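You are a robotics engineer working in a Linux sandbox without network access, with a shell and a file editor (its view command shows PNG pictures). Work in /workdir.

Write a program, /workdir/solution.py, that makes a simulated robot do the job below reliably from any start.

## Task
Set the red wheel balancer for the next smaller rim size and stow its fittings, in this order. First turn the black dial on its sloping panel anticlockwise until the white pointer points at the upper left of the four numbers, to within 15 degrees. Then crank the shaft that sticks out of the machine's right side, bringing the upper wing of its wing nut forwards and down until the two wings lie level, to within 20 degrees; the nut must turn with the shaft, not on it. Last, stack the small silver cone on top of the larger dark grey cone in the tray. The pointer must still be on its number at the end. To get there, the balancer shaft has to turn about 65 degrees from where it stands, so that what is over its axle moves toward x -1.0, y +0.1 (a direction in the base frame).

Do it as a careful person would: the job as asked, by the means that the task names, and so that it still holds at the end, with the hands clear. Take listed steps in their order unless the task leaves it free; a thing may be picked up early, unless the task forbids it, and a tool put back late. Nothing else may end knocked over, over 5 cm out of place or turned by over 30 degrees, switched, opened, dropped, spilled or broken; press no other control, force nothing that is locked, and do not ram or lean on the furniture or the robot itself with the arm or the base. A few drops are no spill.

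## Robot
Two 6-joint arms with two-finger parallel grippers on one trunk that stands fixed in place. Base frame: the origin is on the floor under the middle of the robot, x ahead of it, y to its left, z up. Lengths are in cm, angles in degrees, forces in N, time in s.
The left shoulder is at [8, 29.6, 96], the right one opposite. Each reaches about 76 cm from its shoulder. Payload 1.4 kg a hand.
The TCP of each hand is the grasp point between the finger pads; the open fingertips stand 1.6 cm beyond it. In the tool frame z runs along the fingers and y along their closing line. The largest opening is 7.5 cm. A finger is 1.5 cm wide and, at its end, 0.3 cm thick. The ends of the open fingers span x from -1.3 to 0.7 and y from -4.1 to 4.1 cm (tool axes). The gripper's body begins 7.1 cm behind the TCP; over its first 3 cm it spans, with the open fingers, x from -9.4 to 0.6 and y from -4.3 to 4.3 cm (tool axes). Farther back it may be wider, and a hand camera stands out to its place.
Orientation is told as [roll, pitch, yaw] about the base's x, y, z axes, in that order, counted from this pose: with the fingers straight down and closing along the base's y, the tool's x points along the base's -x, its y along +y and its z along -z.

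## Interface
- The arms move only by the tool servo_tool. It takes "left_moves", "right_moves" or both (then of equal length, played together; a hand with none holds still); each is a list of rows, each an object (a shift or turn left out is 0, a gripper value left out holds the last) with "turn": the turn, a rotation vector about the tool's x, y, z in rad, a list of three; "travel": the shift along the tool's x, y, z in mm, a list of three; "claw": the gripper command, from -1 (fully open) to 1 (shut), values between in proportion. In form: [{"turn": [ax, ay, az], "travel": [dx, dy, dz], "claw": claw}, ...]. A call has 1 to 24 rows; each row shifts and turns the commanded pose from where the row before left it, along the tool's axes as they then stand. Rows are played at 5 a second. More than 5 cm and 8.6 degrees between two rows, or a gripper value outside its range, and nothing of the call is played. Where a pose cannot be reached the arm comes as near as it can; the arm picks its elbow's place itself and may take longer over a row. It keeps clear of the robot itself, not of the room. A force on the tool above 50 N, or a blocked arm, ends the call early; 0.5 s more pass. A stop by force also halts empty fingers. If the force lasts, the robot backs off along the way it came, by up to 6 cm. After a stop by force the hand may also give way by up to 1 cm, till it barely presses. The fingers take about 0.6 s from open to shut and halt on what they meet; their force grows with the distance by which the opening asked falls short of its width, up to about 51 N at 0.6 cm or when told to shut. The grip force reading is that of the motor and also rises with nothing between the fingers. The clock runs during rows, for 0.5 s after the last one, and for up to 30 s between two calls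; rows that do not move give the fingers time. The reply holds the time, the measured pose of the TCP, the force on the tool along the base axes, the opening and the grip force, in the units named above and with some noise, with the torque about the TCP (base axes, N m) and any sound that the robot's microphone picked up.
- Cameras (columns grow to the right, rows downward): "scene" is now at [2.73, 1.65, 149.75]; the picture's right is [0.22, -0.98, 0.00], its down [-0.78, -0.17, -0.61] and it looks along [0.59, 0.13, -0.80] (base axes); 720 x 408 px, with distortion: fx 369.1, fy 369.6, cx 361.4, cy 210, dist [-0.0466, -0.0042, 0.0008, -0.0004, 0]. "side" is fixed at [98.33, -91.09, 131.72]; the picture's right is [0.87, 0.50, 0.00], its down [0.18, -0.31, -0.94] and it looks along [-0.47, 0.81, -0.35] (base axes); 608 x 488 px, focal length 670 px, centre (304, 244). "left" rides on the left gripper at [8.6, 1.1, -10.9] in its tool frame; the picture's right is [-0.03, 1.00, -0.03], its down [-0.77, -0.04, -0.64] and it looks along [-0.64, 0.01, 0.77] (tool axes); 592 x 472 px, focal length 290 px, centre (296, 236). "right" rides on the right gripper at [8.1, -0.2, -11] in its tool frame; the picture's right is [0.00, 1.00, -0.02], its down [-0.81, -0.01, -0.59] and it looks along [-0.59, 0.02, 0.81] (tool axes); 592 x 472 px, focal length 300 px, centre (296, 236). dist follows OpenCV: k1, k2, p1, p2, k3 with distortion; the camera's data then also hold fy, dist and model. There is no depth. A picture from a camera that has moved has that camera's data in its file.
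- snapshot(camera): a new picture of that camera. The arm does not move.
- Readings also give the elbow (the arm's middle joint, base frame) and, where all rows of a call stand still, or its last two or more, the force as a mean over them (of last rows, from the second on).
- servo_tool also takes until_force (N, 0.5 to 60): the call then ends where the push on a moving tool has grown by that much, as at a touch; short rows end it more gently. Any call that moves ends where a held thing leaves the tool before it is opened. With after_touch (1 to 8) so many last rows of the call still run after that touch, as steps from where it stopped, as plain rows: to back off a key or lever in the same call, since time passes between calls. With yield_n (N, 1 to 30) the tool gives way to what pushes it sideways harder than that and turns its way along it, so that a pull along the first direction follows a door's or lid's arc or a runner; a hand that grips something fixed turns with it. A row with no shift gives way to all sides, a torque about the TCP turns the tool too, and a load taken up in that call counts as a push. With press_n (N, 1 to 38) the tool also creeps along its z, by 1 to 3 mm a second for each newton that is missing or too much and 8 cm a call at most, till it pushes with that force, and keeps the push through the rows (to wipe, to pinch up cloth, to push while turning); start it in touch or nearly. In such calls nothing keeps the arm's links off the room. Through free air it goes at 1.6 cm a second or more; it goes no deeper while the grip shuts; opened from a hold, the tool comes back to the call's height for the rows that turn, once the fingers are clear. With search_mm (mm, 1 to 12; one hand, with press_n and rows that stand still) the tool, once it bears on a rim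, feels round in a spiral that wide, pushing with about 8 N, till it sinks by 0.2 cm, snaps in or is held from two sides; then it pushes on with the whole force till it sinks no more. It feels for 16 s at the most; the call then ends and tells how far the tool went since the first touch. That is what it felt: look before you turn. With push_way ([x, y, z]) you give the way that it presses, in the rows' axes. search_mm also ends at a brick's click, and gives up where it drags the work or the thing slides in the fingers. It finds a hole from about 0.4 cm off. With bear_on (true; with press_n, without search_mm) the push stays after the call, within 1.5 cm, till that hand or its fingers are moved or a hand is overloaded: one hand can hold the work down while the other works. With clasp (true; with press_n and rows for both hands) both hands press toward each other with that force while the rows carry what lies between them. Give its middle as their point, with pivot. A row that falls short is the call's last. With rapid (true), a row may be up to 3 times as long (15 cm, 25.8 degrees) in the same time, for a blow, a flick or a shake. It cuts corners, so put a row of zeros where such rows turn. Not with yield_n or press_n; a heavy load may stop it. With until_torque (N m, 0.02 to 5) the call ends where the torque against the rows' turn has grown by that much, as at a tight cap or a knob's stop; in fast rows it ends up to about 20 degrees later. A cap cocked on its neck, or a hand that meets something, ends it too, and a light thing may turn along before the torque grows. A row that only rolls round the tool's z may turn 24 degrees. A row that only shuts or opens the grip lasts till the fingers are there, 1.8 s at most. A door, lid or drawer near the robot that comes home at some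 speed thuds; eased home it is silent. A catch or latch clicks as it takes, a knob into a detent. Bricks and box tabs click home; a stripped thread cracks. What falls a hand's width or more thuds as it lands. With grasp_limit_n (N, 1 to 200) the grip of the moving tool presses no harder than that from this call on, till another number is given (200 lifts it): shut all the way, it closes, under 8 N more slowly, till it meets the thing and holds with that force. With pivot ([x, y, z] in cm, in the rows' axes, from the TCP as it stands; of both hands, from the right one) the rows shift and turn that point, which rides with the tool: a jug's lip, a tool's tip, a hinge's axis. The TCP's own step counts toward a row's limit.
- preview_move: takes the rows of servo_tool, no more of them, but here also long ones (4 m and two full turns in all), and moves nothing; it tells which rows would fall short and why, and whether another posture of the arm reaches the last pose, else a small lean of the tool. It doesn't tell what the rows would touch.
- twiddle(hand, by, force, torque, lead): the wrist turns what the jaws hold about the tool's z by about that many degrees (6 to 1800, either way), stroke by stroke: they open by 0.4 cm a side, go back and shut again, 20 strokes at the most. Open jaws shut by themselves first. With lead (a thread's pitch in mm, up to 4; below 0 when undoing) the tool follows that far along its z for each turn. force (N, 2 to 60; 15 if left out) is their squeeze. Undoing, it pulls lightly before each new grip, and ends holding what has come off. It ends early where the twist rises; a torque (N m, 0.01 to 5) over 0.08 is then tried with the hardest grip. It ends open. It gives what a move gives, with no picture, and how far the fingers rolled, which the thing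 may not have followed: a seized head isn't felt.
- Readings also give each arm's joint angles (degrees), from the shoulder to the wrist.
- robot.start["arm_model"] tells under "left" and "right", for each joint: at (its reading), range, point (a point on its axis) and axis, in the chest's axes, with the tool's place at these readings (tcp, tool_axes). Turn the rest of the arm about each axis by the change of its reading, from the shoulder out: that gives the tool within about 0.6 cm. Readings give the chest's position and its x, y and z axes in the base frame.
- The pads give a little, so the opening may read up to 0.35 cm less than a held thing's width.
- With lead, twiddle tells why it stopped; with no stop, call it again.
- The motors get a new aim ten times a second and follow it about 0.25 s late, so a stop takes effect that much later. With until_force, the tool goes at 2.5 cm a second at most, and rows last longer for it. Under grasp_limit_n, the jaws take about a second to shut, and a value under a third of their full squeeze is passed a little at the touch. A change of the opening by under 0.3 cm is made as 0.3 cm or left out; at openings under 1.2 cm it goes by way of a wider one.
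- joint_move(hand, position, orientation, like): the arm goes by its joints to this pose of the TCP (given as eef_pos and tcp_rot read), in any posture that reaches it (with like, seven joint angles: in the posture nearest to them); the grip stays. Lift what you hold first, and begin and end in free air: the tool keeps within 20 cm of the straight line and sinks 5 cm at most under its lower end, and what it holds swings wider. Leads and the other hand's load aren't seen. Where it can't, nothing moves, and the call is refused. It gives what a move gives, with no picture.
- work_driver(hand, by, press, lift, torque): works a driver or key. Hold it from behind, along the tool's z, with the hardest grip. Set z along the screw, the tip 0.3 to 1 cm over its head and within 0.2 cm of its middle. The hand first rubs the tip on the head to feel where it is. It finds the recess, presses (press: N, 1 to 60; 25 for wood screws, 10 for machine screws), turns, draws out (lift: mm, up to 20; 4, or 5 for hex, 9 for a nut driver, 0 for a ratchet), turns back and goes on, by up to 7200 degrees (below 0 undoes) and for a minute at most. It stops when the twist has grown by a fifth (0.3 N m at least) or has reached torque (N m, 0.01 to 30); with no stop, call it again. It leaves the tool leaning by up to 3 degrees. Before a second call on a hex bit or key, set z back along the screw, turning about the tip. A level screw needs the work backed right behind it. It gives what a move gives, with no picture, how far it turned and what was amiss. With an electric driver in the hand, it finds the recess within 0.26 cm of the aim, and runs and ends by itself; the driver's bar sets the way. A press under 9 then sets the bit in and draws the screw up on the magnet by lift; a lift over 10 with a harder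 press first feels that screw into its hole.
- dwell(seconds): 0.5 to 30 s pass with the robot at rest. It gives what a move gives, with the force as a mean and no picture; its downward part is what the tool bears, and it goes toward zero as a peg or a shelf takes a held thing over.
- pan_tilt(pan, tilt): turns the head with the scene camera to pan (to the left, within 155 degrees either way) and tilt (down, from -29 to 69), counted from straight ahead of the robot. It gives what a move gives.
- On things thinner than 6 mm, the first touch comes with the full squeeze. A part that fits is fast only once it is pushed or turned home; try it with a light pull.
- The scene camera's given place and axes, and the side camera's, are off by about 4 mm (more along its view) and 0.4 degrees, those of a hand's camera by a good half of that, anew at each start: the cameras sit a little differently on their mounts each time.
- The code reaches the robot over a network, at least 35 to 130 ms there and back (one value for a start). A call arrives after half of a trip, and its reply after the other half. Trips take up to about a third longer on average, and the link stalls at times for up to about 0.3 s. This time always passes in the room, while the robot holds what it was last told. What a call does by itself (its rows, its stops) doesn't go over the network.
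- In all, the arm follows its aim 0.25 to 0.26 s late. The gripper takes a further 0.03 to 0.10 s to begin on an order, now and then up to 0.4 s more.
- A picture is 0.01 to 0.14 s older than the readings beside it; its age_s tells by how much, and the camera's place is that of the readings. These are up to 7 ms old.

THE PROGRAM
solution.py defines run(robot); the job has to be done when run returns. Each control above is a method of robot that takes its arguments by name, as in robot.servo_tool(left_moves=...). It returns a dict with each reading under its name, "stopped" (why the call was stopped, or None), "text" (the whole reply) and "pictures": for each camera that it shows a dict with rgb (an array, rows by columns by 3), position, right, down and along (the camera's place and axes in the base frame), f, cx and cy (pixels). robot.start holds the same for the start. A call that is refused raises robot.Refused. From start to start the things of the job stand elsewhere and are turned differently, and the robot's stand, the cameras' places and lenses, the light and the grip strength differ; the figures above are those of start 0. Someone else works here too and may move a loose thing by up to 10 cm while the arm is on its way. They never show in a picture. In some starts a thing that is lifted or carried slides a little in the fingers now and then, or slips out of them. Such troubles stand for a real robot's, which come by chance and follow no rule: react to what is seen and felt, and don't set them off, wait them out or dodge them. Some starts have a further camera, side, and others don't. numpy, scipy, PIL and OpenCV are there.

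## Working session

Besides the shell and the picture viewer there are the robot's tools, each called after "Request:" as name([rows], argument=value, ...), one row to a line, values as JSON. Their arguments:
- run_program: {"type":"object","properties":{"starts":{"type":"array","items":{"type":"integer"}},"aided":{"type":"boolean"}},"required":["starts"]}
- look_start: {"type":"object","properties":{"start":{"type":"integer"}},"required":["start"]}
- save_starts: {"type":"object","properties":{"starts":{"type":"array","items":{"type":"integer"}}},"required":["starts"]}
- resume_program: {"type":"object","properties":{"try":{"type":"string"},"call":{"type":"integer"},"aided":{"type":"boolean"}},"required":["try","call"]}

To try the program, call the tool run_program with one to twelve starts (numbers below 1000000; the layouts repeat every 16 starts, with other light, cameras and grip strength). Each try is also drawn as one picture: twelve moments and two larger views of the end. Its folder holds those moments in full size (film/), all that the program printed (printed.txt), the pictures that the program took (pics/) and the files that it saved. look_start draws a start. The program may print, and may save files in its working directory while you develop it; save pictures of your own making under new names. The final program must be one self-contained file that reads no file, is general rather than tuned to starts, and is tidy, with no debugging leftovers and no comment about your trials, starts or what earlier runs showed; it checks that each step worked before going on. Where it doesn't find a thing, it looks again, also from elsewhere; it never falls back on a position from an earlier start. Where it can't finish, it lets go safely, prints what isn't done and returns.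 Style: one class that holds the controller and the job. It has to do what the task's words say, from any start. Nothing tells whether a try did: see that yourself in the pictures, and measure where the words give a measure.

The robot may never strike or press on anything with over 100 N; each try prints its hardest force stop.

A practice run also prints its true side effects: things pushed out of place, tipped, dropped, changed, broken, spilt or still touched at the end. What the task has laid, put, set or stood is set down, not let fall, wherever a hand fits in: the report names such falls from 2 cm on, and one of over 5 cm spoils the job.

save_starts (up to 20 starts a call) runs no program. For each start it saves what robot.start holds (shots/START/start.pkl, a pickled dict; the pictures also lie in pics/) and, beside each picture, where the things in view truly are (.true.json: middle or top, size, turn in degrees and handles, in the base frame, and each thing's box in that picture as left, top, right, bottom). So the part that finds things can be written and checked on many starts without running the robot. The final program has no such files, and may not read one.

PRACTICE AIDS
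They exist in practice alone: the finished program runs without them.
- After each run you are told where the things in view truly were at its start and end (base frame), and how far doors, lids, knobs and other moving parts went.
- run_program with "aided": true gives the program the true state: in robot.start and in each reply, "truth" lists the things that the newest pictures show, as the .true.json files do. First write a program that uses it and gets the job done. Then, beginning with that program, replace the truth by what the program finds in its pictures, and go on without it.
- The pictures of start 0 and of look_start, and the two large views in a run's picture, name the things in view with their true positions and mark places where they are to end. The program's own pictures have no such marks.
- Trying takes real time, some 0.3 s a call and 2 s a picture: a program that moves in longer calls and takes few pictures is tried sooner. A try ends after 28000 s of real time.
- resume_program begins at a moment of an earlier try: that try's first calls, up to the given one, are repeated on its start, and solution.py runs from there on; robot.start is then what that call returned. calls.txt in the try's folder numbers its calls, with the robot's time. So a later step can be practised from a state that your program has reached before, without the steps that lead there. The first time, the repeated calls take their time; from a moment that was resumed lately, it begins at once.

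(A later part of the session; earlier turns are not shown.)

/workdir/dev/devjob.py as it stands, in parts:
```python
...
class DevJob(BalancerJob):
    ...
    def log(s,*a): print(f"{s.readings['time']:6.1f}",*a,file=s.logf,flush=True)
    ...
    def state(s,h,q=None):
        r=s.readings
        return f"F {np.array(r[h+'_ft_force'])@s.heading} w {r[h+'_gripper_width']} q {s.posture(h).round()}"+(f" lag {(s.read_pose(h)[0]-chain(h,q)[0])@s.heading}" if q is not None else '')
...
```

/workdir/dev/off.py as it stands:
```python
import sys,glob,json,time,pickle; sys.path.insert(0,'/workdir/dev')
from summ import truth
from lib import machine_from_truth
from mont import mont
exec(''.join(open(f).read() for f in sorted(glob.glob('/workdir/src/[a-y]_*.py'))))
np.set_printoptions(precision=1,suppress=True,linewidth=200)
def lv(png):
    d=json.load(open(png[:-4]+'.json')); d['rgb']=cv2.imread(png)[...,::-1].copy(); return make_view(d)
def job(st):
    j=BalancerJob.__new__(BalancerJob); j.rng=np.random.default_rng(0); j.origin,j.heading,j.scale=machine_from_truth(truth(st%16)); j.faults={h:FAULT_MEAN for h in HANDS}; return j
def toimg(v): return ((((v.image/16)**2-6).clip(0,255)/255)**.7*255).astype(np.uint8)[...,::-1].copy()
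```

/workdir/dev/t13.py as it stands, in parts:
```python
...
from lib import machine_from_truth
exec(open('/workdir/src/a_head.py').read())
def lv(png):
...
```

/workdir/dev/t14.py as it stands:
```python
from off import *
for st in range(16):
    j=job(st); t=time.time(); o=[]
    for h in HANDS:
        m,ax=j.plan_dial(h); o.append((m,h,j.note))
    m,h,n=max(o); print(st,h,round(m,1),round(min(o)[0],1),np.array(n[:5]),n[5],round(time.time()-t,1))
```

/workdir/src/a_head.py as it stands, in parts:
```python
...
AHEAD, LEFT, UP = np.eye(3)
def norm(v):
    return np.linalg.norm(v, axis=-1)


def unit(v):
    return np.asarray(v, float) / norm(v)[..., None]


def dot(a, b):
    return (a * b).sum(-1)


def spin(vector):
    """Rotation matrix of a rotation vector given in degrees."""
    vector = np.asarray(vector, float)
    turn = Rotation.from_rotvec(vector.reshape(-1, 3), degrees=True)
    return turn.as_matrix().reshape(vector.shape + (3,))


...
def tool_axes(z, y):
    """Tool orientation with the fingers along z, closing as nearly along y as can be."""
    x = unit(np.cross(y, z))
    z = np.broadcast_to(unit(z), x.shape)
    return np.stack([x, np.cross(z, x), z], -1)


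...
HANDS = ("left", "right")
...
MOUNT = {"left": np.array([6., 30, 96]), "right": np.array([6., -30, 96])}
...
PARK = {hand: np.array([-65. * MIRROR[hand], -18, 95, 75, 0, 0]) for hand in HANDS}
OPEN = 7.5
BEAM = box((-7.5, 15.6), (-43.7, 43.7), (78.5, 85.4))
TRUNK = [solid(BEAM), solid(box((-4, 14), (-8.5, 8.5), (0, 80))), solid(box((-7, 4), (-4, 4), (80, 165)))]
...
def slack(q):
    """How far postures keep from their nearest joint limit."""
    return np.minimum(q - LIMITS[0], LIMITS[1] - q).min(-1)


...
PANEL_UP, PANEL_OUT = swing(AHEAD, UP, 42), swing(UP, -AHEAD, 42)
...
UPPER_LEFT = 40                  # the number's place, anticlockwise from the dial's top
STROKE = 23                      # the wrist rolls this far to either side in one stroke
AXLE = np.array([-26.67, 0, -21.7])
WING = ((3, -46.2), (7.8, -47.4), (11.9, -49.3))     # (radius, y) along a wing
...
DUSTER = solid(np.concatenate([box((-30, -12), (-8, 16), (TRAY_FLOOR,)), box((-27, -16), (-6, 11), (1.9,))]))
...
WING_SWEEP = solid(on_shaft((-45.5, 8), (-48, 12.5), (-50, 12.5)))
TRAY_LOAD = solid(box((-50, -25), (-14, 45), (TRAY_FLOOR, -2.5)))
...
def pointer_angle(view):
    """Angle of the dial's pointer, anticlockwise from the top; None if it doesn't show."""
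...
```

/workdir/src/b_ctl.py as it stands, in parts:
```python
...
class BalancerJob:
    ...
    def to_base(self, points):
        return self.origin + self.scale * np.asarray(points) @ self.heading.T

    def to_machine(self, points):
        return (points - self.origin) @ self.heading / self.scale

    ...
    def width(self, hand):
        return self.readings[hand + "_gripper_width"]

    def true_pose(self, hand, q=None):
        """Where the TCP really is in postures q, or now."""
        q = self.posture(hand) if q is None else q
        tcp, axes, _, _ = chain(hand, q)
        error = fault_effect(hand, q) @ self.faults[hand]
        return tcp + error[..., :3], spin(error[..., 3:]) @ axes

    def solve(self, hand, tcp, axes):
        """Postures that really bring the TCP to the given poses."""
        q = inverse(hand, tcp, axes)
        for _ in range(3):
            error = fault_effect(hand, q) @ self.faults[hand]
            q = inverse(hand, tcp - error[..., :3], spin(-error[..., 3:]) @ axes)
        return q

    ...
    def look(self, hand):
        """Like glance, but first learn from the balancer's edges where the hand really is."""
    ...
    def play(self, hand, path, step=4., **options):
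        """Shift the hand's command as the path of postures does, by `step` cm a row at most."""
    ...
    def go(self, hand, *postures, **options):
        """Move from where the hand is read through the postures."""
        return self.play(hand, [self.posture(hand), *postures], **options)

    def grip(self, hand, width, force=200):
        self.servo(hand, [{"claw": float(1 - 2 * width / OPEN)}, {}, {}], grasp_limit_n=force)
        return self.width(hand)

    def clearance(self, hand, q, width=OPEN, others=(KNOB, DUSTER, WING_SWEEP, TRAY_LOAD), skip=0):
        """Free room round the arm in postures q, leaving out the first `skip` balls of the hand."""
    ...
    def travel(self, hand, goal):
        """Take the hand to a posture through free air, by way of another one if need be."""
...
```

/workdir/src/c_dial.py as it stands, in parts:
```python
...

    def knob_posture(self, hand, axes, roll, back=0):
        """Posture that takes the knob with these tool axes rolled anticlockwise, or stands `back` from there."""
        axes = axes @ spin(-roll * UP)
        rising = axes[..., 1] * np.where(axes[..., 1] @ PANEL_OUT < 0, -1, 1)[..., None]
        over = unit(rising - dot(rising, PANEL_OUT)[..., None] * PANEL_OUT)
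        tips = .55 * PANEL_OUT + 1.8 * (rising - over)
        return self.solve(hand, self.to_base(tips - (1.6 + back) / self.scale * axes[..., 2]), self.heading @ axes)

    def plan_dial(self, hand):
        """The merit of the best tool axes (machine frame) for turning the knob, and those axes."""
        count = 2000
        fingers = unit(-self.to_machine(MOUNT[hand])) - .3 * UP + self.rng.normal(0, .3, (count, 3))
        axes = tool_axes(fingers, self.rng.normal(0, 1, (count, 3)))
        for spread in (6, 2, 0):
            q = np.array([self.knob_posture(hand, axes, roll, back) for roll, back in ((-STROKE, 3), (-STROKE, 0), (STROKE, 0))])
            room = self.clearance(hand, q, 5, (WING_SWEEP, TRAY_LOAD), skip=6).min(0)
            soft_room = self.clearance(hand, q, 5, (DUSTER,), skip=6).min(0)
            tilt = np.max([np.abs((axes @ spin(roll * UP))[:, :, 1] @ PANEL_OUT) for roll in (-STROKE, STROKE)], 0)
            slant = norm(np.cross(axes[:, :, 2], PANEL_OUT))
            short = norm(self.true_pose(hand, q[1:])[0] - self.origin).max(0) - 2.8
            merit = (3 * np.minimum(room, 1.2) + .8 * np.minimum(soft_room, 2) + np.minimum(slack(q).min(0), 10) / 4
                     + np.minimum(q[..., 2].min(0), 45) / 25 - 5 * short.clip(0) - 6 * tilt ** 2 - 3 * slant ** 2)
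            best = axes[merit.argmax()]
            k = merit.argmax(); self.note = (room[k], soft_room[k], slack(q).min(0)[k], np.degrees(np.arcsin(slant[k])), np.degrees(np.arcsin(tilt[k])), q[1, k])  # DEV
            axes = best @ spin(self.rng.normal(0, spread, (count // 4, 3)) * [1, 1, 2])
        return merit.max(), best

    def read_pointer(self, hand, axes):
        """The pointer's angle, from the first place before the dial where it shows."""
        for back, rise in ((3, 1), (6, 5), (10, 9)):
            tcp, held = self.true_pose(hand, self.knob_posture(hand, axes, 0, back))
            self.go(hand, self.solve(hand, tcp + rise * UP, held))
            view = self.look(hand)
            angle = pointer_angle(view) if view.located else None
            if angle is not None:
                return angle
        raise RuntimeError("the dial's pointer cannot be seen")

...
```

```bash
cd /workdir && for s in 5 7 0 9 8 11; do echo == $s; cut -c1-130 runs/012_start$s/log.txt | sed 's/ q \[[^]]*\]//; s/F \[[^]]*\]//' | egrep -v "look|in 1|in 0.5" | head -24; done
```

```text
== 5
  30.3 plan left [ 1.5 -1.6  9.9 33.9 32.2] [-19.4  78.5  23.7   3.3  14.8 -62. ]
  31.8 missing 80.0 80
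  42.2   in 0  w 5.0 lag [-0.1 -0.1  0.1]
  44.0   shut  w 4.03 lag [-0.  -0.2  0.2]
  46.0 STOP stopped in row 6 (left hand): the held thing left the tool; the commanded pose is now the measured one
  46.0   rolled  w 3.4 lag [ 0.1 -0.1 -0.1]
  49.9 missing 54.0 55
  59.9   in 0  w 4.85 lag [-0.  -0.   0.1]
  61.7   shut  w 4.03 lag [-0.1 -0.  -0. ]
  63.5 STOP stopped in row 5 (left hand): the held thing left the tool; the commanded pose is now the measured one
  63.5   rolled  w 3.55 lag [ 0.2 -0.2 -0.2]
  67.0 missing 39.0 40
  77.0   in 0  w 4.85 lag [-0.  -0.1  0.2]
  78.7   shut  w 4.11 lag [ 0.  -0.1  0.4]
  80.6 STOP stopped in row 5 (left hand): the held thing left the tool; the commanded pose is now the measured one
  80.6   rolled  w 3.37 lag [ 0.1 -0.1 -0.1]
  84.4 missing 27.0 27
  93.9   in 0  w 4.77 lag [0.1 0.  0. ]
  95.7   shut  w 3.96 lag [ 0.2 -0.   0.3]
  97.8   rolled  w 3.48 lag [ 0.2  0.1 -0.1]
 101.5 missing -4.0 -4
== 7
  27.6 plan right [-0.4 -0.4  8.2 56.6 20.2] [ 23.3  75.1  22.    3.9  -9.8 -15.9]
  29.0 missing 148.0 80
  40.7   in 0  w 5.4 lag [ 0.2 -0.1  0.1]
  42.9   shut  w 4.03 lag [ 0.2 -0.1  0.1]
  44.7 STOP stopped in row 4 (right hand): the held thing left the tool; the commanded pose is now the measured one
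  44.7   rolled  w 3.44 lag [0.3 0.2 0.3]
  49.8 missing 147.0 75
  60.0   in 0  w 5.43 lag [ 0.2 -0.   0.1]
  62.2   shut  w 4.09 lag [ 0.3  0.1 -0.1]
  64.4   rolled  w 3.92 lag [ 0.1  0.2 -0.1]
  68.4 missing 142.0 65
  77.8   in 0  w 5.43 lag [ 0. -0. -0.]
  80.0   shut  w 4.0 lag [ 0.2  0.  -0.2]
  82.4   rolled  w 4.06 lag [ 0.1  0.3 -0. ]
  86.5 missing 148.0 45
  96.0   in 0  w 5.46 lag [ 0. -0.  0.]
  98.2   shut  w 4.06 lag [ 0.   0.  -0.3]
 100.3   rolled  w 3.95 lag [ 0.1 -0.  -0.1]
 104.2 missing 149.0 36
 113.7   in 0  w 5.43 lag [ 0.  -0.   0.3]
 115.9   shut  w 4.0 lag [ 0.1  0.1 -0.2]
 118.2   rolled  w 4.03 lag [-0.   0.1 -0.2]
 122.5 missing 147.0 17
 132.1   in 0  w 5.43 lag [-0.  -0.   0.2]
== 0
  33.2 plan left [ 2.1  2.  21.2  2.1  1.1] [-17.1  55.5  63.9  16.8  12.4  96.8]
  34.7 missing 80.0 80
  45.1   in 0  w 5.29 lag [-0.1 -0.1 -0. ]
  47.8   shut  w 3.19 lag [-0.  -0.2  0. ]
  50.0   rolled  w 3.23 lag [ 0.3 -0.1  0.3]
  54.2 missing 32.0 33
  64.3   in 0  w 5.33 lag [-0.  -0.  -0.1]
  67.1   shut  w 3.15 lag [ 0.1  0.  -0. ]
  69.3   rolled  w 3.17 lag [0.2 0.  0.1]
  73.9 missing -1.0 -1
== 9
  31.8 plan left [ 1.6 -3.1  9.4 28.5 26.8] [-23.3  79.5  40.9 -10.8 -13.7 108.3]
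  33.5 missing 80.0 80
  44.1   in 0  w 4.6 lag [ 0.  0. -0.]
  46.3   shut  w 3.51 lag [0.2 0.  0.2]
  49.3 STOP stopped in row 8 (left hand): the held thing left the tool; the commanded pose is now the measured one
  49.3   rolled  w 2.48 lag [-0.2  0.3  0.3]
  53.8 missing 54.0 54
  63.9   in 0  w 4.58 lag [-0.1 -0.   0.1]
  66.0   shut  w 3.44 lag [ 0.1 -0.1  0.1]
  68.0 STOP stopped in row 6 (left hand): the held thing left the tool; the commanded pose is now the measured one
  68.0   rolled  w 2.89 lag [-0.1  0.1  0.1]
  72.3 missing 32.0 32
  82.5   in 0  w 4.49 lag [ 0.  -0.   0.1]
  84.5   shut  w 3.44 lag [ 0.1 -0.   0.1]
  86.7 STOP stopped in row 6 (left hand): the held thing left the tool; the commanded pose is now the measured one
  86.7   rolled  w 2.85 lag [-0.1  0.1 -0. ]
  91.0 missing 18.0 17
 101.0   in 0  w 4.55 lag [-0.  0. -0.]
 107.0   shut  w 3.16 lag [-0.   0.1 -0. ]
 109.2   rolled  w 2.94 lag [-0.1  0.3 -0.1]
 113.3 missing -1.0 -1
== 8
  29.9 plan right [ 1.2  1.2 11.9 44.8 22.7] [ 20.7  70.3  25.7  12.4 -24.1 -23. ]
  31.3 missing 83.0 80
  42.0   in 0  w 6.01 lag [-0.   0.1  0.1]
  44.9   shut  w 3.85 lag [0.3 0.  0.2]
  47.1   rolled  w 4.07 lag [0.2 0.5 0.4]
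  51.4 missing 86.0 83
  61.3   in 0  w 5.98 lag [-0.   0.1 -0.1]
  64.0   shut  w 3.85 lag [ 0.1 -0.  -0.2]
  66.2   rolled  w 4.1 lag [0.1 0.5 0.1]
  70.4 missing 90.0 88
  80.6   in 0  w 5.98 lag [-0.   0.3  0.1]
  83.2   shut  w 3.78 lag [ 0.2  0.1 -0.1]
  85.4   rolled  w 4.07 lag [0.1 0.8 0.1]
  89.3 missing 94.0 91
  99.4   in 0  w 5.98 lag [0.  0.1 0.1]
 102.2   shut  w 3.74 lag [ 0.1  0.  -0.2]
 104.4   rolled  w 4.1 lag [0.2 0.5 0.1]
 108.6 missing 80.0 80
 118.4   in 0  w 5.9 lag [-0.1  0.1 -0. ]
 121.0   shut  w 3.85 lag [ 0.1  0.  -0.1]
 123.2   rolled  w 4.07 lag [0.1 0.5 0. ]
 127.5 missing 82.0 82
 137.3   in 0  w 5.98 lag [0.1 0.  0.1]
 139.9   shut  w 3.85 lag [ 0.2  0.2 -0.1]
== 11
  27.6 plan left [ 1.  -2.5  9.9 39.2 38. ] [ -1.8  78.1  23.7  -0.4   6.9 -59.5]
  29.0 missing 79.0 80
  39.1   in 0  w 5.02 lag [-0.7  0.5  0.3]
  41.1   shut  w 4.09 lag [-0.6  0.7  0.1]
  43.8   rolled  w 3.51 lag [-0.3  0.1  0.4]
  47.9 missing 39.0 39
  57.8   in 0  w 4.82 lag [-0.6  0.5  0.3]
  59.5   shut  w 4.09 lag [-0.7  0.5  0. ]
  61.8 STOP stopped in row 7 (left hand): the held thing left the tool; the commanded pose is now the measured one
  61.8   rolled  w 3.89 lag [-0.2 -0.   0.3]
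  65.7 missing -7.0 -6
  75.1   in 0  w 4.7 lag [0.  0.4 0.4]
  76.7   shut  w 4.04 lag [-0.1  0.4  0.1]
  78.9   rolled  w 4.04 lag [-0.1  0.5  0.1]
  82.6 missing 1.0 0
```

```bash
cd /workdir && python3 - <<'EOF'
s=open('src/c_dial.py').read()
a=s.index('    def plan_dial'); b=s.index('    def read_pointer')
s=s[:a]+'''    def plan_dial(self, hand):
        """The best way for this hand to turn the knob: tool axes (machine frame), half stroke and merit."""
        count = 2000
        fingers = unit(-self.to_machine(MOUNT[hand])) - .3 * UP + self.rng.normal(0, .3, (count, 3))
        axes, stroke = tool_axes(fingers, self.rng.normal(0, 1, (count, 3))), np.full(count, 15.)
        for spread in (8, 4, 1.5, 0):
            ends = [axes @ spin(side * stroke[:, None] * UP) for side in (-1, 1)]
            q = np.array([self.knob_posture(hand, end, 0, back) for back in (0, 3) for end in ends])
            room = self.clearance(hand, q, 5, (WING_SWEEP, TRAY_LOAD), skip=6).min(0)
            soft_room = self.clearance(hand, q, 5, (DUSTER,), skip=6).min(0)
            short = np.max([norm(self.true_pose(hand, at)[0] - self.knob_pose(end, 0)[0]) for at, end in zip(q, ends)], 0)
            askew, tilt, _ = (PANEL_OUT @ axes).T
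            merit = (3 * np.minimum(room, 1.2) + .8 * np.minimum(soft_room, 2) + np.minimum(slack(q).min(0), 8) / 4
                     + np.minimum(q[..., 2].min(0), 45) / 25 + stroke / 10 - 5 * short - 6 * tilt ** 2 - 30 * askew ** 2)
            best = merit.argmax()
            plan = SimpleNamespace(hand=hand, axes=axes[best], stroke=stroke[best], merit=merit[best])
            self.note = (room[best], soft_room[best], stroke[best], np.degrees(np.arcsin(askew[best])), np.degrees(np.arcsin(tilt[best])), q[1, best])  # DEV
            axes = plan.axes @ spin(self.rng.normal(0, spread, (count // 5, 3)) * [1, 1, 2])
            stroke = np.clip(plan.stroke + self.rng.normal(0, spread, count // 5), 12, 23)
        return plan

'''+s[b:]
a=s.index('    def knob_posture'); b=s.index('    def plan_dial')
s=s[:a]+'''    def knob_pose(self, axes, back):
        """Pose that takes the knob with these tool axes (machine frame), or stands `back` from there."""
        rising = axes[..., 1] * np.where(axes[..., 1] @ PANEL_OUT < 0, -1, 1)[..., None]
        over = unit(rising - dot(rising, PANEL_OUT)[..., None] * PANEL_OUT)
        tips = .55 * PANEL_OUT + 1.8 * (rising - over)
        return self.to_base(tips - (FINGERTIP + back) / self.scale * axes[..., 2]), self.heading @ axes

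    def knob_posture(self, hand, axes, roll, back=0, rise=0):
        """Posture for that pose, rolled anticlockwise and raised."""
        tcp, axes = self.knob_pose(axes @ spin(-roll * UP), back)
        return self.solve(hand, tcp + rise * UP, axes)

'''+s[b:]
s=s[:s.index('    def read_pointer')]+'''    def read_pointer(self, plan):
        """The pointer's angle, from the first place before the dial where it shows."""
        for back, rise in ((4, 2), (6, 5), (10, 9)):
            self.go(plan.hand, self.knob_posture(plan.hand, plan.axes, 0, back, rise))
            view = self.look(plan.hand)
            angle = pointer_angle(view) if view.located else None
            if angle is not None:
                return angle
        raise RuntimeError("the dial's pointer cannot be seen")

    def stroke_dial(self, plan, roll):
        """Pinch the knob, roll the hand anticlockwise from -roll to roll, and let go."""
        hand, axes = plan.hand, plan.axes
        self.grip(hand, self.scale * np.interp(abs(axes[:, 1] @ PANEL_OUT), (.15, .55), (5.8, 4.8)))
        self.creep(hand, [self.knob_posture(hand, axes, -roll, back, rise) for back, rise in ((4, 1), (3.2, .3), (2.4, 0))])
        self.look(hand)
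        self.creep(hand, [self.knob_posture(hand, axes, -roll, back) for back in (1.7, 1.1, .5, 0)], until_force=35)
        self.log('  in', self.state(hand, self.knob_posture(hand, axes, -roll)))  # DEV
        self.grip(hand, 0, 12)
        path = [self.knob_posture(hand, axes, angle) for angle in np.linspace(-roll, roll, 2 + int(abs(roll) / 4))]
        for leg in zip(path, path[1:]):
            if self.width(hand) > 1:
                self.play(hand, leg)
        self.log('  rolled', self.state(hand, self.knob_posture(hand, axes, roll)))  # DEV
        self.grip(hand, max(self.width(hand) + .8, 4.2))
        self.shift(hand, -3.5 * self.true_pose(hand)[1][:, 2] + .7 * UP, step=1.5)

    def set_dial(self):
        plan = max((self.plan_dial(hand) for hand in HANDS), key=lambda option: option.merit)
        hand = plan.hand
        self.grip(hand, 5)
        self.travel(hand, self.knob_posture(hand, plan.axes, 0, 7, 7))
        self.look(hand)
        plan = self.plan_dial(hand)
        self.log('plan', hand, np.array(self.note[:5]), self.note[5])  # DEV
        self.travel(hand, self.knob_posture(hand, plan.axes, 0, 5, 4))
        self.look(hand)
        for strokes in itertools.count():
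            missing = UPPER_LEFT - self.read_pointer(plan)
            self.log('missing', missing, round(self.T['rim size dial']['now'] - 80) if self.T else '')  # DEV
            if abs(missing) <= (6 if strokes < 8 else 10):
                break
            if strokes == 14:
                raise RuntimeError("the pointer does not come to its number")
            self.stroke_dial(plan, np.clip(.5 * missing, -plan.stroke, plan.stroke))
        self.go(hand, self.knob_posture(hand, plan.axes, 0, 8, 8))
        self.travel(hand, PARK[hand])
'''
open('src/c_dial.py','w').write(s)
s=open('src/a_head.py').read()
s=s.replace("STROKE = 23                      # the wrist rolls this far to either side in one stroke\n","").replace("OPEN = 7.5\n","OPEN, FINGERTIP = 7.5, 1.6\n")
open('src/a_head.py','w').write(s)
s=open('src/b_ctl.py').read()
s=s.replace('''    def grip(''','''    def creep(self, hand, postures, **options):
        """Go to one posture after another, so that each move makes up for what the last fell short."""
        return all(self.go(hand, q, **options) for q in postures)

    def shift(self, hand, by, **options):
        tcp, axes = self.true_pose(hand)
        return self.go(hand, *(self.solve(hand, tcp + share * by, axes) for share in (.5, 1)), **options)

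    def grip(''')
open('src/b_ctl.py','w').write(s)
EOF
sed -i 's/m,ax=j.plan_dial(h)/m=j.plan_dial(h).merit/' dev/t14.py; OMP_NUM_THREADS=1 python3 dev/t14.py
```

```text
0 left 10.9 -8.8 [ 1.6  1.6 23.  -0.1 -4.5] [ -6.6  55.3  59.3  17.3   1.4 -56.2] 1.8
1 left 11.0 -32.1 [ 2.   1.7 23.   1.3 -6.7] [ -2.9  61.2  46.1  22.5   1.3 -57.1] 1.7
2 left 7.1 -88.3 [ 2.7 -0.2 16.7 -1.3 26.2] [ -3.   61.9  45.    2.8   3.2 103.6] 1.8
3 right 6.3 -5.1 [ 1.2  0.1 12.   8.8 22.4] [ 19.9  60.   42.   23.  -32.4 108.4] 1.7
4 right 6.4 -20.7 [ 1.2 -0.1 12.   7.7 22.7] [ 16.7  59.6  43.6  20.9 -32.8 107.8] 1.6
5 left 6.2 -8.7 [  2.2  -0.4  13.8  -0.5 -31.9] [-18.7  74.3  30.    0.2  12.7 -76.1] 1.6
6 left 6.4 -42.0 [  2.5  -0.2  13.8  -0.8 -30.4] [ -8.4  71.4  29.6   4.5   0.8 -72.7] 1.5
7 left 1.3 -0.5 [ 0.8 -2.9 12.   1.9 40.6] [-25.7  80.1  26.9 -11.7 -11.6 104.5] 1.4
8 right 4.7 -20.4 [ 1.2 -2.  12.   5.8 30.8] [ 20.9  61.8  43.9  10.8 -42.5 108.5] 1.6
9 left 5.9 -3.9 [ 2.  -0.8 14.4  5.  27.5] [-21.6  81.9  34.5  -6.3 -18.2 108.8] 1.5
10 left 10.6 -53.1 [ 1.3  1.2 23.   0.9 -6.4] [  2.2  66.2  44.8  19.1  -0.2 -54. ] 1.4
11 left 6.2 -78.0 [  2.3  -0.3  14.   -1.3 -31.7] [ -1.2  71.4  28.9   4.    5.1 -73.1] 1.5
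12 left 7.0 -35.6 [  2.8  -0.1  15.7   0.2 -27.3] [-10.8  70.8  29.4   8.6   7.  -74.7] 1.5
13 left 7.7 -64.2 [  2.1  -0.7  23.   -2.  -22.4] [ -1.8  74.6  33.    5.9   3.5 -59.7] 1.4
14 right 10.4 -62.7 [ 2.1  2.  19.1  6.5  5.7] [ -4.6  42.3  61.9  34.6 -21.  108.5] 1.5
15 left 10.2 -2.9 [ 2.1  1.  23.   0.1 -9.6] [-12.6  67.3  39.7  19.8   3.2 -57.8] 1.5
```

```bash
cd /workdir && ls && cat mk.sh && cat src/a_head.py
```

```text
dev
mk.sh
pics
runs
shots
solution.py
src
start0
view
#!/bin/sh
# usage: mk.sh experiment.py
cat /workdir/src/[a-y]_*.py /workdir/dev/devjob.py /workdir/dev/$1 > /workdir/solution.py
"""Wheel balancer: set the rim-size dial, crank the shaft level, stack the cones.

The head camera finds the balancer by fitting a model of convex solids to the
edges in its picture. The hand cameras fit the same model and so tell where the
hands really are. Lengths are in cm, angles in degrees.

Machine frame: origin at the dial's foot, x toward the machine's back, y to its
left, z up; its lengths are those of a machine of scale 1.
"""
import itertools
from types import SimpleNamespace

import cv2
import numpy as np
from scipy.ndimage import uniform_filter1d
from scipy.spatial import ConvexHull
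from scipy.spatial.transform import Rotation

# ------------------------------------------------------------------ geometry

AHEAD, LEFT, UP = np.eye(3)


def norm(v):
    return np.linalg.norm(v, axis=-1)


def unit(v):
    return np.asarray(v, float) / norm(v)[..., None]


def dot(a, b):
    return (a * b).sum(-1)


def spin(vector):
    """Rotation matrix of a rotation vector given in degrees."""
    vector = np.asarray(vector, float)
    turn = Rotation.from_rotvec(vector.reshape(-1, 3), degrees=True)
    return turn.as_matrix().reshape(vector.shape + (3,))


def apply(matrix, vector):
    return np.einsum("...ij,...j->...i", matrix, vector)


def swing(start, toward, angle):
    """The direction `start` turned by `angle` toward the direction `toward`."""
    angle = np.radians(angle)[..., None]
    return np.cos(angle) * start + np.sin(angle) * toward


def tool_axes(z, y):
    """Tool orientation with the fingers along z, closing as nearly along y as can be."""
    x = unit(np.cross(y, z))
    z = np.broadcast_to(unit(z), x.shape)
    return np.stack([x, np.cross(z, x), z], -1)


def box(x, y, z):
    return np.array(list(itertools.product(x, y, z)), float)


def drum(profile, sides=24):
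    """Corners of a body of revolution about z, from (z, radius) pairs."""
    ring = swing(AHEAD, LEFT, np.arange(sides) * 360 / sides)
    return np.concatenate([radius * ring + z * UP for z, radius in profile])


def solid(corners, colour=(np.nan,) * 3):
    """A convex solid. One without a colour hides things but offers no edges."""
    hull = ConvexHull(corners)
    return SimpleNamespace(corners=corners, hull=hull, colour=np.array(colour, float),
                           planes=np.unique(hull.equations.round(5), axis=0))


def gap(solids, points):
    """Lower bound on the distance from each point to the nearest solid."""
    flat = points.reshape(-1, 3).T
    gaps = [(s.planes[:, :3] @ flat + s.planes[:, 3:]).max(0) for s in solids]
    return np.min(gaps, 0).reshape(points.shape[:-1])


# ---------------------------------------------------------------------- arms
# A posture is (azimuth, shoulder, elbow, wrist pitch, wrist yaw, roll).

HANDS = ("left", "right")
MIRROR = {"left": -1, "right": 1}
MOUNT = {"left": np.array([6., 30, 96]), "right": np.array([6., -30, 96])}
SHOULDER_OUT, UPPER_ARM, FOREARM, WRIST, PALM, TCP_ASIDE = 2, 26.4, 25.23, 7.4, 16.63, 4.4
STRAIGHT = 13.76                 # elbow reading of the stretched arm
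LIMITS = np.array([[-148, -88, STRAIGHT, -88, -88, -118], [148, 118, 175, 88, 88, 118]])
PARK = {hand: np.array([-65. * MIRROR[hand], -18, 95, 75, 0, 0]) for hand in HANDS}
OPEN, FINGERTIP = 7.5, 1.6
BEAM = box((-7.5, 15.6), (-43.7, 43.7), (78.5, 85.4))
TRUNK = [solid(BEAM), solid(box((-4, 14), (-8.5, 8.5), (0, 80))), solid(box((-7, 4), (-4, 4), (80, 165)))]
# Outline of one finger as the hand camera sees it (tool axes, y from its pad).
FINGER_OUTLINE = np.array([(-3.44, -.07, -2.63), (-.55, -.07, 1.46), (.56, -.07, 1.43),
                           (.59, .23, 1.59), (.83, .64, -1.61), (.94, 1.7, -4.43)])
# Arm faults: six joint offsets, shift and lean of the mount, sag of three joints.
FAULT_MEAN = np.array([0.] * 11 + [.3, .5, .6])
FAULT_SPREAD = np.array([1.2, 1.5, 1.5, 3.5, 3, 3, 1.5, 1.2, .8, .6, .6, .4, .6, .6])


def chain(hand, q):
    """TCP, tool axes, joint places and joint axes of postures q."""
    azimuth, shoulder, elbow, pitch, yaw, roll = np.moveaxis(np.asarray(q, float), -1, 0)
    out = swing(AHEAD, LEFT, azimuth)
    across = np.cross(UP, out)
    along = swing(UP, out, shoulder + elbow + pitch)
    under = np.cross(across, along)
    z = swing(along, across, yaw)
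    x = swing(under, np.cross(z, under), roll)
    links = [0 * out, SHOULDER_OUT * out, UPPER_ARM * swing(UP, out, shoulder),
             FOREARM * swing(UP, out, shoulder + elbow - STRAIGHT), WRIST * along, 0 * out]
    places = MOUNT[hand] + np.cumsum(np.stack(links, -2), -2)
    axes = np.stack([UP + 0 * out, across, across, across, -under, z], -2)
    return places[..., 5, :] + PALM * z + TCP_ASIDE * x, np.stack([x, np.cross(z, x), z], -1), places, axes


def inverse(hand, tcp, axes):
    """Postures that read as the given poses; the arm is stretched toward what it cannot reach."""
    x, z = axes[..., 0], axes[..., 2]
    hub = tcp - TCP_ASIDE * x - PALM * z - MOUNT[hand]
    azimuth = np.arctan2(hub[..., 1], hub[..., 0])
    out = swing(AHEAD, LEFT, np.degrees(azimuth))
    lean = (np.arctan2(dot(z, out), z[..., 2])) % (2 * np.pi)
    far = dot(hub, out) - SHOULDER_OUT - WRIST * np.sin(lean)
    high = hub[..., 2] - WRIST * np.cos(lean)
    bend = np.arccos(np.clip((far ** 2 + high ** 2 - UPPER_ARM ** 2 - FOREARM ** 2) / (2 * UPPER_ARM * FOREARM), -1, 1))
    shoulder = np.arctan2(far, high) - np.arctan2(FOREARM * np.sin(bend), UPPER_ARM + FOREARM * np.cos(bend))
    elbow = bend + np.radians(STRAIGHT)
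    yaw = np.arcsin(np.clip(dot(z, np.cross(UP, out)), -1, 1))
    under = swing(out, -UP, np.degrees(lean))
    roll = np.arctan2(dot(x, np.cross(z, under)), dot(x, under))
    return np.degrees(np.stack([azimuth, shoulder, elbow, lean - shoulder - elbow, yaw, roll], -1))


def slack(q):
    """How far postures keep from their nearest joint limit."""
    return np.minimum(q - LIMITS[0], LIMITS[1] - q).min(-1)


def fault_effect(hand, q):
    """Matrix that turns the arm's faults into the shift and turn of its TCP."""
    tcp, _, places, axes = chain(hand, q)
    tcp = tcp[..., None, :]
    joints = np.concatenate([np.radians(np.cross(axes, tcp - places)), axes], -1)
    frame = np.eye(3) + 0 * tcp
    shift = np.concatenate([frame, 0 * frame], -1)
    lean = np.concatenate([np.radians(np.cross(frame, tcp - MOUNT[hand])), frame], -1)[..., :2, :]
    far = dot(np.concatenate([places[..., 1:5, :], tcp], -2), np.cross(axes[..., 1:2, :], UP))
    loads = far @ np.array([[-3.3, 1.2, .9, .8, .4], [0, -2.1, .9, .8, .4], [0, 0, -3.6, 2.4, 1.2]]).T / 50
    return np.concatenate([joints, shift, lean, joints[..., 1:4, :] * loads[..., None]], -2).swapaxes(-1, -2)


def hand_balls(width):
    """Balls (x, y, z, radius in tool axes) that fill the hand; the first two are the fingertips."""
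    finger = np.array([(.1, .2, 1.1, .5), (-.4, .2, -.2, .8), (0, .4, -2, .8), (-2.6, .4, -2.7, .8), (-.5, 1.2, -4.5, 1.2),
                       (-4.4, .8, -4.6, 1.3), (-4.4, 2.8, -6.3, 1.3), (-1, 2.8, -6.5, 1.3), (-8, 1, -6.3, 1.4)])
    fingers = ((finger + [0, width / 2, 0, 0])[:, None] * [[1, 1, 1, 1], [1, -1, 1, 1]]).reshape(-1, 4)
    body = [(x, y, -7.9, 1.6) for x in (-1, -4.4, -7.8) for y in (-2.9, 2.9)]
    wrist = [(-4.4, 0, -11, 3), (-4.4, 0, -14, 3), (-4.4, 0, -17, 3.3)]
    camera = [(9, 0, -12.2, 2.3), (5.5, 0, -12.3, 1), (2, 0, -12.3, 1)]
    return np.concatenate([fingers, body, wrist, camera])


def hand_hulls(width):
    """Corners (tool axes) of the solids that the hand hides from its own camera."""
    finger = np.concatenate([box((-.9, .9), (-.25, .6), (1.9,)), box((-9.6, .9), (-.25, 4.3), (-7, -5))]) + width / 2 * LEFT
    return [box((-9.6, .8), (-5, 5), (-9, -6.5)), finger, finger * [1, -1, 1]]


# ------------------------------------------------------------------- machine

ROOM, BLACK, RED, GREY = (130, 125, 115), (25, 25, 25), (190, 25, 25), (125, 127, 115)
WHITE, GREEN, YELLOW = (225, 222, 220), (35, 150, 75), (220, 175, 25)
PANEL_UP, PANEL_OUT = swing(AHEAD, UP, 42), swing(UP, -AHEAD, 42)
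PANEL = np.array([PANEL_UP, LEFT, PANEL_OUT])
DIAL_HEIGHT = 93
KNOB_RADIUS, KNOB_HEIGHT = 1.6, 2.3
UPPER_LEFT = 40                  # the number's place, anticlockwise from the dial's top
AXLE = np.array([-26.67, 0, -21.7])
WING = ((3, -46.2), (7.8, -47.4), (11.9, -49.3))     # (radius, y) along a wing
TRAY_FLOOR = -6.72


def on_shaft(*profile):
    return drum(profile) @ np.array([UP, AHEAD, LEFT]) + AXLE


def wing_point(angle, radius):
    """A point on the wing that leans `angle` from upright toward the machine's front."""
    return AXLE + radius * swing(UP, -AHEAD, angle) + np.interp(radius, *zip(*WING)) * LEFT


KNOB = solid(drum([(-.15, 1.7), (KNOB_HEIGHT, KNOB_RADIUS)]) @ PANEL, BLACK)
DUSTER = solid(np.concatenate([box((-30, -12), (-8, 16), (TRAY_FLOOR,)), box((-27, -16), (-6, 11), (1.9,))]))
BALANCER = [
    solid(box((-44.71, 14.22), (-12.35, 35.97), (-94, -13.21)), RED),            # body
    solid(box((-50.36, 16.58), (-14.4, 43.56), (-13.21, -7.38)), BLACK),         # cap
    solid(box((-50.38, -9.23), (-14.52, 45.32), (-7.38, -6.07)), BLACK),         # tray
    solid(np.concatenate([box((-7.78, 16.58), (-14.4, 17.16), (-7.38,)),
                          box((8.26, 16.58), (-14.4, 17.16), (7.06,))]), BLACK),  # console
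    solid(box((-7.14, 11), (17.16, 38.59), (-7.38, 8.87)), RED),                 # pedestal
    solid(box((-9.89, 13), (13.65, 41.02), (8.87, 10.87)), BLACK),               # its top
    solid(box((-7.19, -7.14), (23.58, 34.11), (-2.04, 6.93)), WHITE),            # its label
    solid(box((-1.5, 5), (4, 52), (18, 55))),                                    # monitor
    solid(box((-7.95, 7.49), (-14.58, 8.22), (-.23, -.18)) @ PANEL, GREY),       # panel
    solid(drum([(-.18, 3.73), (-.15, 3.73)], 32) @ PANEL, WHITE),                # dial scale
    solid((drum([(.4, 1.2), (1.31, 1.2)]) + [-2.11, -10.86, 0]) @ PANEL, GREEN),
    solid((drum([(.4, 1.2), (1.31, 1.2)]) + [4.82, -10.86, 0]) @ PANEL, YELLOW),
    solid(on_shaft((-12.35, 3.24), (-21.63, 3.24)), BLACK),
    solid(on_shaft((-21.63, 2.16), (-42.89, 2.16)), BLACK),
    solid(on_shaft((-27.68, 3.07), (-29.66, 5.58), (-33.97, 5.58)), BLACK),
    solid(on_shaft((-33.97, 8.7), (-35.33, 8.7)), BLACK),                        # flange
    solid(on_shaft((-35.33, 6.13), (-39.11, 6.13), (-41.7, 4.09)), BLACK),
    solid(on_shaft((-42.89, 3.46), (-47.48, 3.46)), BLACK),                      # nut
    solid(on_shaft((-47.48, 1.85), (-53.7, 1.85))),                              # bare end
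]
SURROUNDINGS = [solid(box((8, 60), (-75, -22), (-30, 90))), solid(box((9, 14), (-24, -13), (-24, -16))),
                solid(box((-90, 40), (62, 90), (-95, 90))),                      # hood, its hinge, wall
                solid(box((-4, 6.7), (-12.8, -8.9), (0, 2.2)) @ PANEL)]          # a guard over the buttons
WING_SWEEP = solid(on_shaft((-45.5, 8), (-48, 12.5), (-50, 12.5)))
TRAY_LOAD = solid(box((-50, -25), (-14, 45), (TRAY_FLOOR, -2.5)))


# -------------------------------------------------------------------- vision

def make_view(picture):
    """A picture with its camera. Its tones are evened out so that edges in the dark count too."""
    axes = np.array([picture["right"], picture["down"], picture["along"]]).T
    return SimpleNamespace(
        eye=np.array(picture["position"], float), axes=Rotation.from_matrix(axes).as_matrix(),
        focal=np.array([picture["f"], picture.get("fy", picture["f"])]),
        centre=np.array([picture["cx"], picture["cy"]]) - .5, dist=np.array(picture.get("dist", np.zeros(5))),
        image=16 * np.sqrt(np.asarray(picture["rgb"], np.float32) + 6))


def placed(view, eye, axes):
    return SimpleNamespace(**{**vars(view), "eye": eye, "axes": axes})


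def project(view, points):
    local = (points - view.eye) @ view.axes
    flat = local[..., :2] / np.maximum(local[..., 2:], 1e-3)
    if view.dist.any():
        k1, k2, p1, p2, k3 = view.dist
        r2 = np.minimum(dot(flat, flat), 3)[..., None]
        skew = np.array([p2, p1])
        flat = flat * (1 + r2 * (k1 + r2 * (k2 + r2 * k3)) + 2 * (flat @ skew)[..., None]) + r2 * skew
    return flat * view.focal + view.centre


def blur(image, sigma):
    return cv2.GaussianBlur(image, (0, 0), sigma)


def sample(image, pixels):
    grid = pixels.reshape(-1, pixels.shape[-2], 2).astype(np.float32)
    values = cv2.remap(image, grid, None, cv2.INTER_LINEAR, borderMode=cv2.BORDER_REPLICATE)
    return values.reshape(pixels.shape[:-1] + image.shape[2:])


def in_picture(image, pixels, border=3):
    return ((pixels > border) & (pixels < np.array(image.shape[1::-1]) - 1 - border)).all(-1)


def first_hit(solids, eye, rays):
    """Index of the solid that each ray meets first, or -1."""
    nearest, index = np.full(rays.shape[:-1], np.inf), np.full(rays.shape[:-1], -1)
    for k, s in enumerate(solids):
        rate = rays @ s.planes[:, :3].T
        at = -(s.planes[:, :3] @ eye + s.planes[:, 3]) / np.where(rate == 0, 1e-12, rate)
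        enter, leave = np.where(rate < 0, at, 0).max(-1), np.where(rate >= 0, at, np.inf).min(-1)
        hit = (0 < enter) & (enter < np.minimum(leave, nearest))
        nearest[hit], index[hit] = enter[hit], k
    return index


def outline(solids, eye, step):
    """Visible contour points, `step` radians apart: places, tangents, outward normals, colour steps."""
    parts = []
    for k, s in enumerate(solids):
        if np.isnan(s.colour[0]):
            continue
        front = s.hull.equations @ np.append(eye, 1) > 0
        face, corner = np.nonzero(front[:, None] & ~front[s.hull.neighbors])
        a, b = (s.corners[s.hull.simplices[face, (corner + i) % 3]] for i in (1, 2))
        lengths = norm(unit(a - eye) - unit(b - eye))
        starts = np.append(0, np.cumsum(lengths))
        at = np.arange(step / 2, starts[-1], step)
        edge = np.searchsorted(starts, at) - 1
        points = a[edge] + (b - a)[edge] * ((at - starts[edge]) / lengths[edge])[:, None]
        tangents = unit(b - a)[edge]
        outward = unit(np.cross(tangents, points - eye))
        outward *= np.sign(dot(points - s.corners.mean(0), outward))[:, None]
        parts.append((points, tangents, outward, np.full(len(at), k)))
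    points, tangents, outward, owner = map(np.concatenate, zip(*parts))
    colours = np.array([s.colour for s in solids] + [ROOM])
    inner, close, farther = (first_hit(solids, eye, unit(points - eye) + side * outward) for side in (-.0008, .0008, .006))
    change = colours[close] - colours[owner]
    good = (inner == owner) & (norm(change) > 30) & (colours[close] == colours[farther]).all(1)
    return np.stack([points[good], tangents[good], outward[good], unit(change[good])])


def edge_pixels(draw, x, edges):
    """Pixels and outward normals of the edges, as draw(x, points) shows them."""
    points, tangents, outward = edges[:3]
    pixels = draw(x, points)
    normals = unit(draw(x, points + .05 * tangents) - pixels + 1e-12)[..., ::-1] * [1, -1]
    return pixels, normals * np.sign(dot(draw(x, points + .05 * outward) - pixels, normals))[..., None]


def pixel_rates(draw, x, points):
    """Derivatives of the points' pixels by each parameter."""
    return (draw(x + 1e-3 * np.eye(len(x)), points) - draw(x, points)) / 1e-3


def nearest_edges(image, pixels, normals, changes, reach):
    """Offset along each normal to the best colour step within reach, and its weight."""
    steps = np.arange(-reach - 1, reach + 2.)
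    profile = dot(sample(image, pixels[:, None] + steps[:, None] * normals[:, None]), changes[:, None])
    slope = (profile[:, 2:] - profile[:, :-2]) / 2
    peak = (slope[:, 1:-1] >= slope[:, 2:]) & (slope[:, 1:-1] > slope[:, :-2])
    merit = peak * np.sqrt(slope[:, 1:-1].clip(0)) * np.exp(-.7 * (steps[2:-2] / reach) ** 2)
    best = merit.argmax(1)
    before, top, after = (slope[np.arange(len(pixels)), best + i] for i in range(3))
    found = (merit.max(1) > 0) & in_picture(image, pixels)
    offset = steps[best + 2] + .5 * (before - after) / np.minimum(before - 2 * top + after, -1e-6)
    return offset * found, ((top - 3) / 12).clip(0, 1) * found


def refine(image, draw, edges, x, mean, cov, reaches):
    """Pull parameters x onto the picture's edges, given their prior mean and covariance."""
    prior = np.linalg.inv(cov)
    for reach in reaches:
        pixels, normals = edge_pixels(draw, x, edges)
        offset, weight = nearest_edges(image, pixels, normals, edges[3], reach)
        rates = dot(pixel_rates(draw, x, edges[0]), normals)
        step = np.zeros(len(x))
        for share in (1, .7, .5, .5):
            weighted = rates * weight * (1 - ((offset - step @ rates) / (share * reach)) ** 2).clip(0) ** 2 / 4
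            step = np.linalg.solve(weighted @ rates.T + prior, weighted @ offset + prior @ (mean - x))
        x = x + step
    matched = weight @ (np.abs(offset - step @ rates) < 1.3)
    return SimpleNamespace(x=x, information=weighted @ rates.T, matched=matched,
                           share=matched / max(in_picture(image, pixels).sum(), 1))


def search(image, draw, edges, mean, cov, rng, tries=2500):
    """A few distinct parameter sets whose edges roughly fit the picture, coarse to fine."""
    edges = edges[:, ::max(1, edges.shape[1] // 200)]
    rates = pixel_rates(draw, mean, edges[0]).reshape(len(mean), -1)
    metric = rates @ rates.T / edges.shape[1]
    guesses = rng.multivariate_normal(mean, cov, tries)
    for width, keep in ((9, 20), (6, 20), (4, 20), (2.5, 5)):
        soft = blur(image, .6 * width)
        pixels, normals = edge_pixels(draw, guesses, edges)
        change = dot(sample(soft, pixels + width * normals) - sample(soft, pixels - width * normals), edges[3])
        merit = np.where(in_picture(image, pixels), np.tanh(change / 60), .2).mean(1)
        best = []
        for guess in guesses[np.argsort(-merit)[:400]]:
            if len(best) < keep and all((guess - b) @ metric @ (guess - b) > width ** 2 for b in best):
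                best.append(guess)
        scatter = np.linalg.inv(metric * len(mean) / (1.2 * width) ** 2 + 3 * np.linalg.inv(cov))
        guesses = np.concatenate([best, np.repeat(best, 50, 0) + rng.multivariate_normal(0 * mean, scatter, 50 * len(best))])
    return best


def fit_model(image, draw, edges_at, mean, cov, rng):
    """Best fit of a model whose visible edges are edges_at(x); None if too little of it shows."""
    def shown(x, border):
        edges = edges_at(x)
        return edges[:, in_picture(image, draw(x, edges[0]), border)]

    sharp = blur(image, .8)
    edges = shown(mean, -30)
    if edges.shape[1] < 40:
        return None
    rough = max((refine(sharp, draw, edges, x, mean, cov, (8, 5, 3)) for x in search(image, draw, edges, mean, cov, rng)),
                key=lambda fit: fit.matched)
    edges = shown(rough.x, 0)
    return refine(sharp, draw, edges, rough.x, mean, 9 * cov, (6, 4, 3, 3)) if edges.shape[1] >= 40 else None


def fit_balancer(view, x, spread, rng):
    """Fit the balancer's (x, y, z, yaw, scale in percent) to a view of the head camera."""
    def draw(x, points):
        axes = spin(x[..., 3:4] * UP) * x[..., 4, None, None] / 100
        return project(view, x[..., None, :3] + points @ axes.swapaxes(-1, -2))

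    def edges_at(x):
        def local(points):
            return (points - x[:3]) @ spin(x[3] * UP) * 100 / x[4]
        return outline(BALANCER + [KNOB, DUSTER, solid(local(BEAM))], local(view.eye), 4 / view.focal[0])

    # The machine may be shifted, swung about the robot, or larger along with its whole workplace.
    modes = np.array([[1, 0, 0, 0, 0], [0, 1, 0, 0, 0], [0, 0, 1, 0, 0],
                      [*np.radians(np.cross(UP, x[:3])), 1, 0], [*x[:3] / x[4], 0, 1]]) * np.array(spread)[:, None]
    return fit_model(view.image, draw, edges_at, x, modes.T @ modes, rng)


def pointer_angle(view):
    """Angle of the dial's pointer, anticlockwise from the top; None if it doesn't show."""
    angles = np.arange(-180., 180)
    along, across = swing(PANEL_UP, LEFT, angles)[:, None, None], swing(LEFT, -PANEL_UP, angles)[:, None, None]
    radii, asides = np.arange(0, 2.05, .1)[:, None, None], np.arange(-.8, .81, .04)[:, None]
    patch = sample(blur(view.image, .8).mean(-1), project(view, (KNOB_HEIGHT + .15) * PANEL_OUT + radii * along + asides * across))
    bands = uniform_filter1d(patch, 5, axis=2)
    ridge = bands[..., 7:-7] - np.maximum(bands[..., :-14], bands[..., 14:])
    bars = uniform_filter1d(ridge, 13, axis=1)[:, 6:-6].max((1, 2))
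    bars = uniform_filter1d(bars, 9, mode="wrap")
    return angles[bars.argmax()] if bars.max() > 12 else None
```

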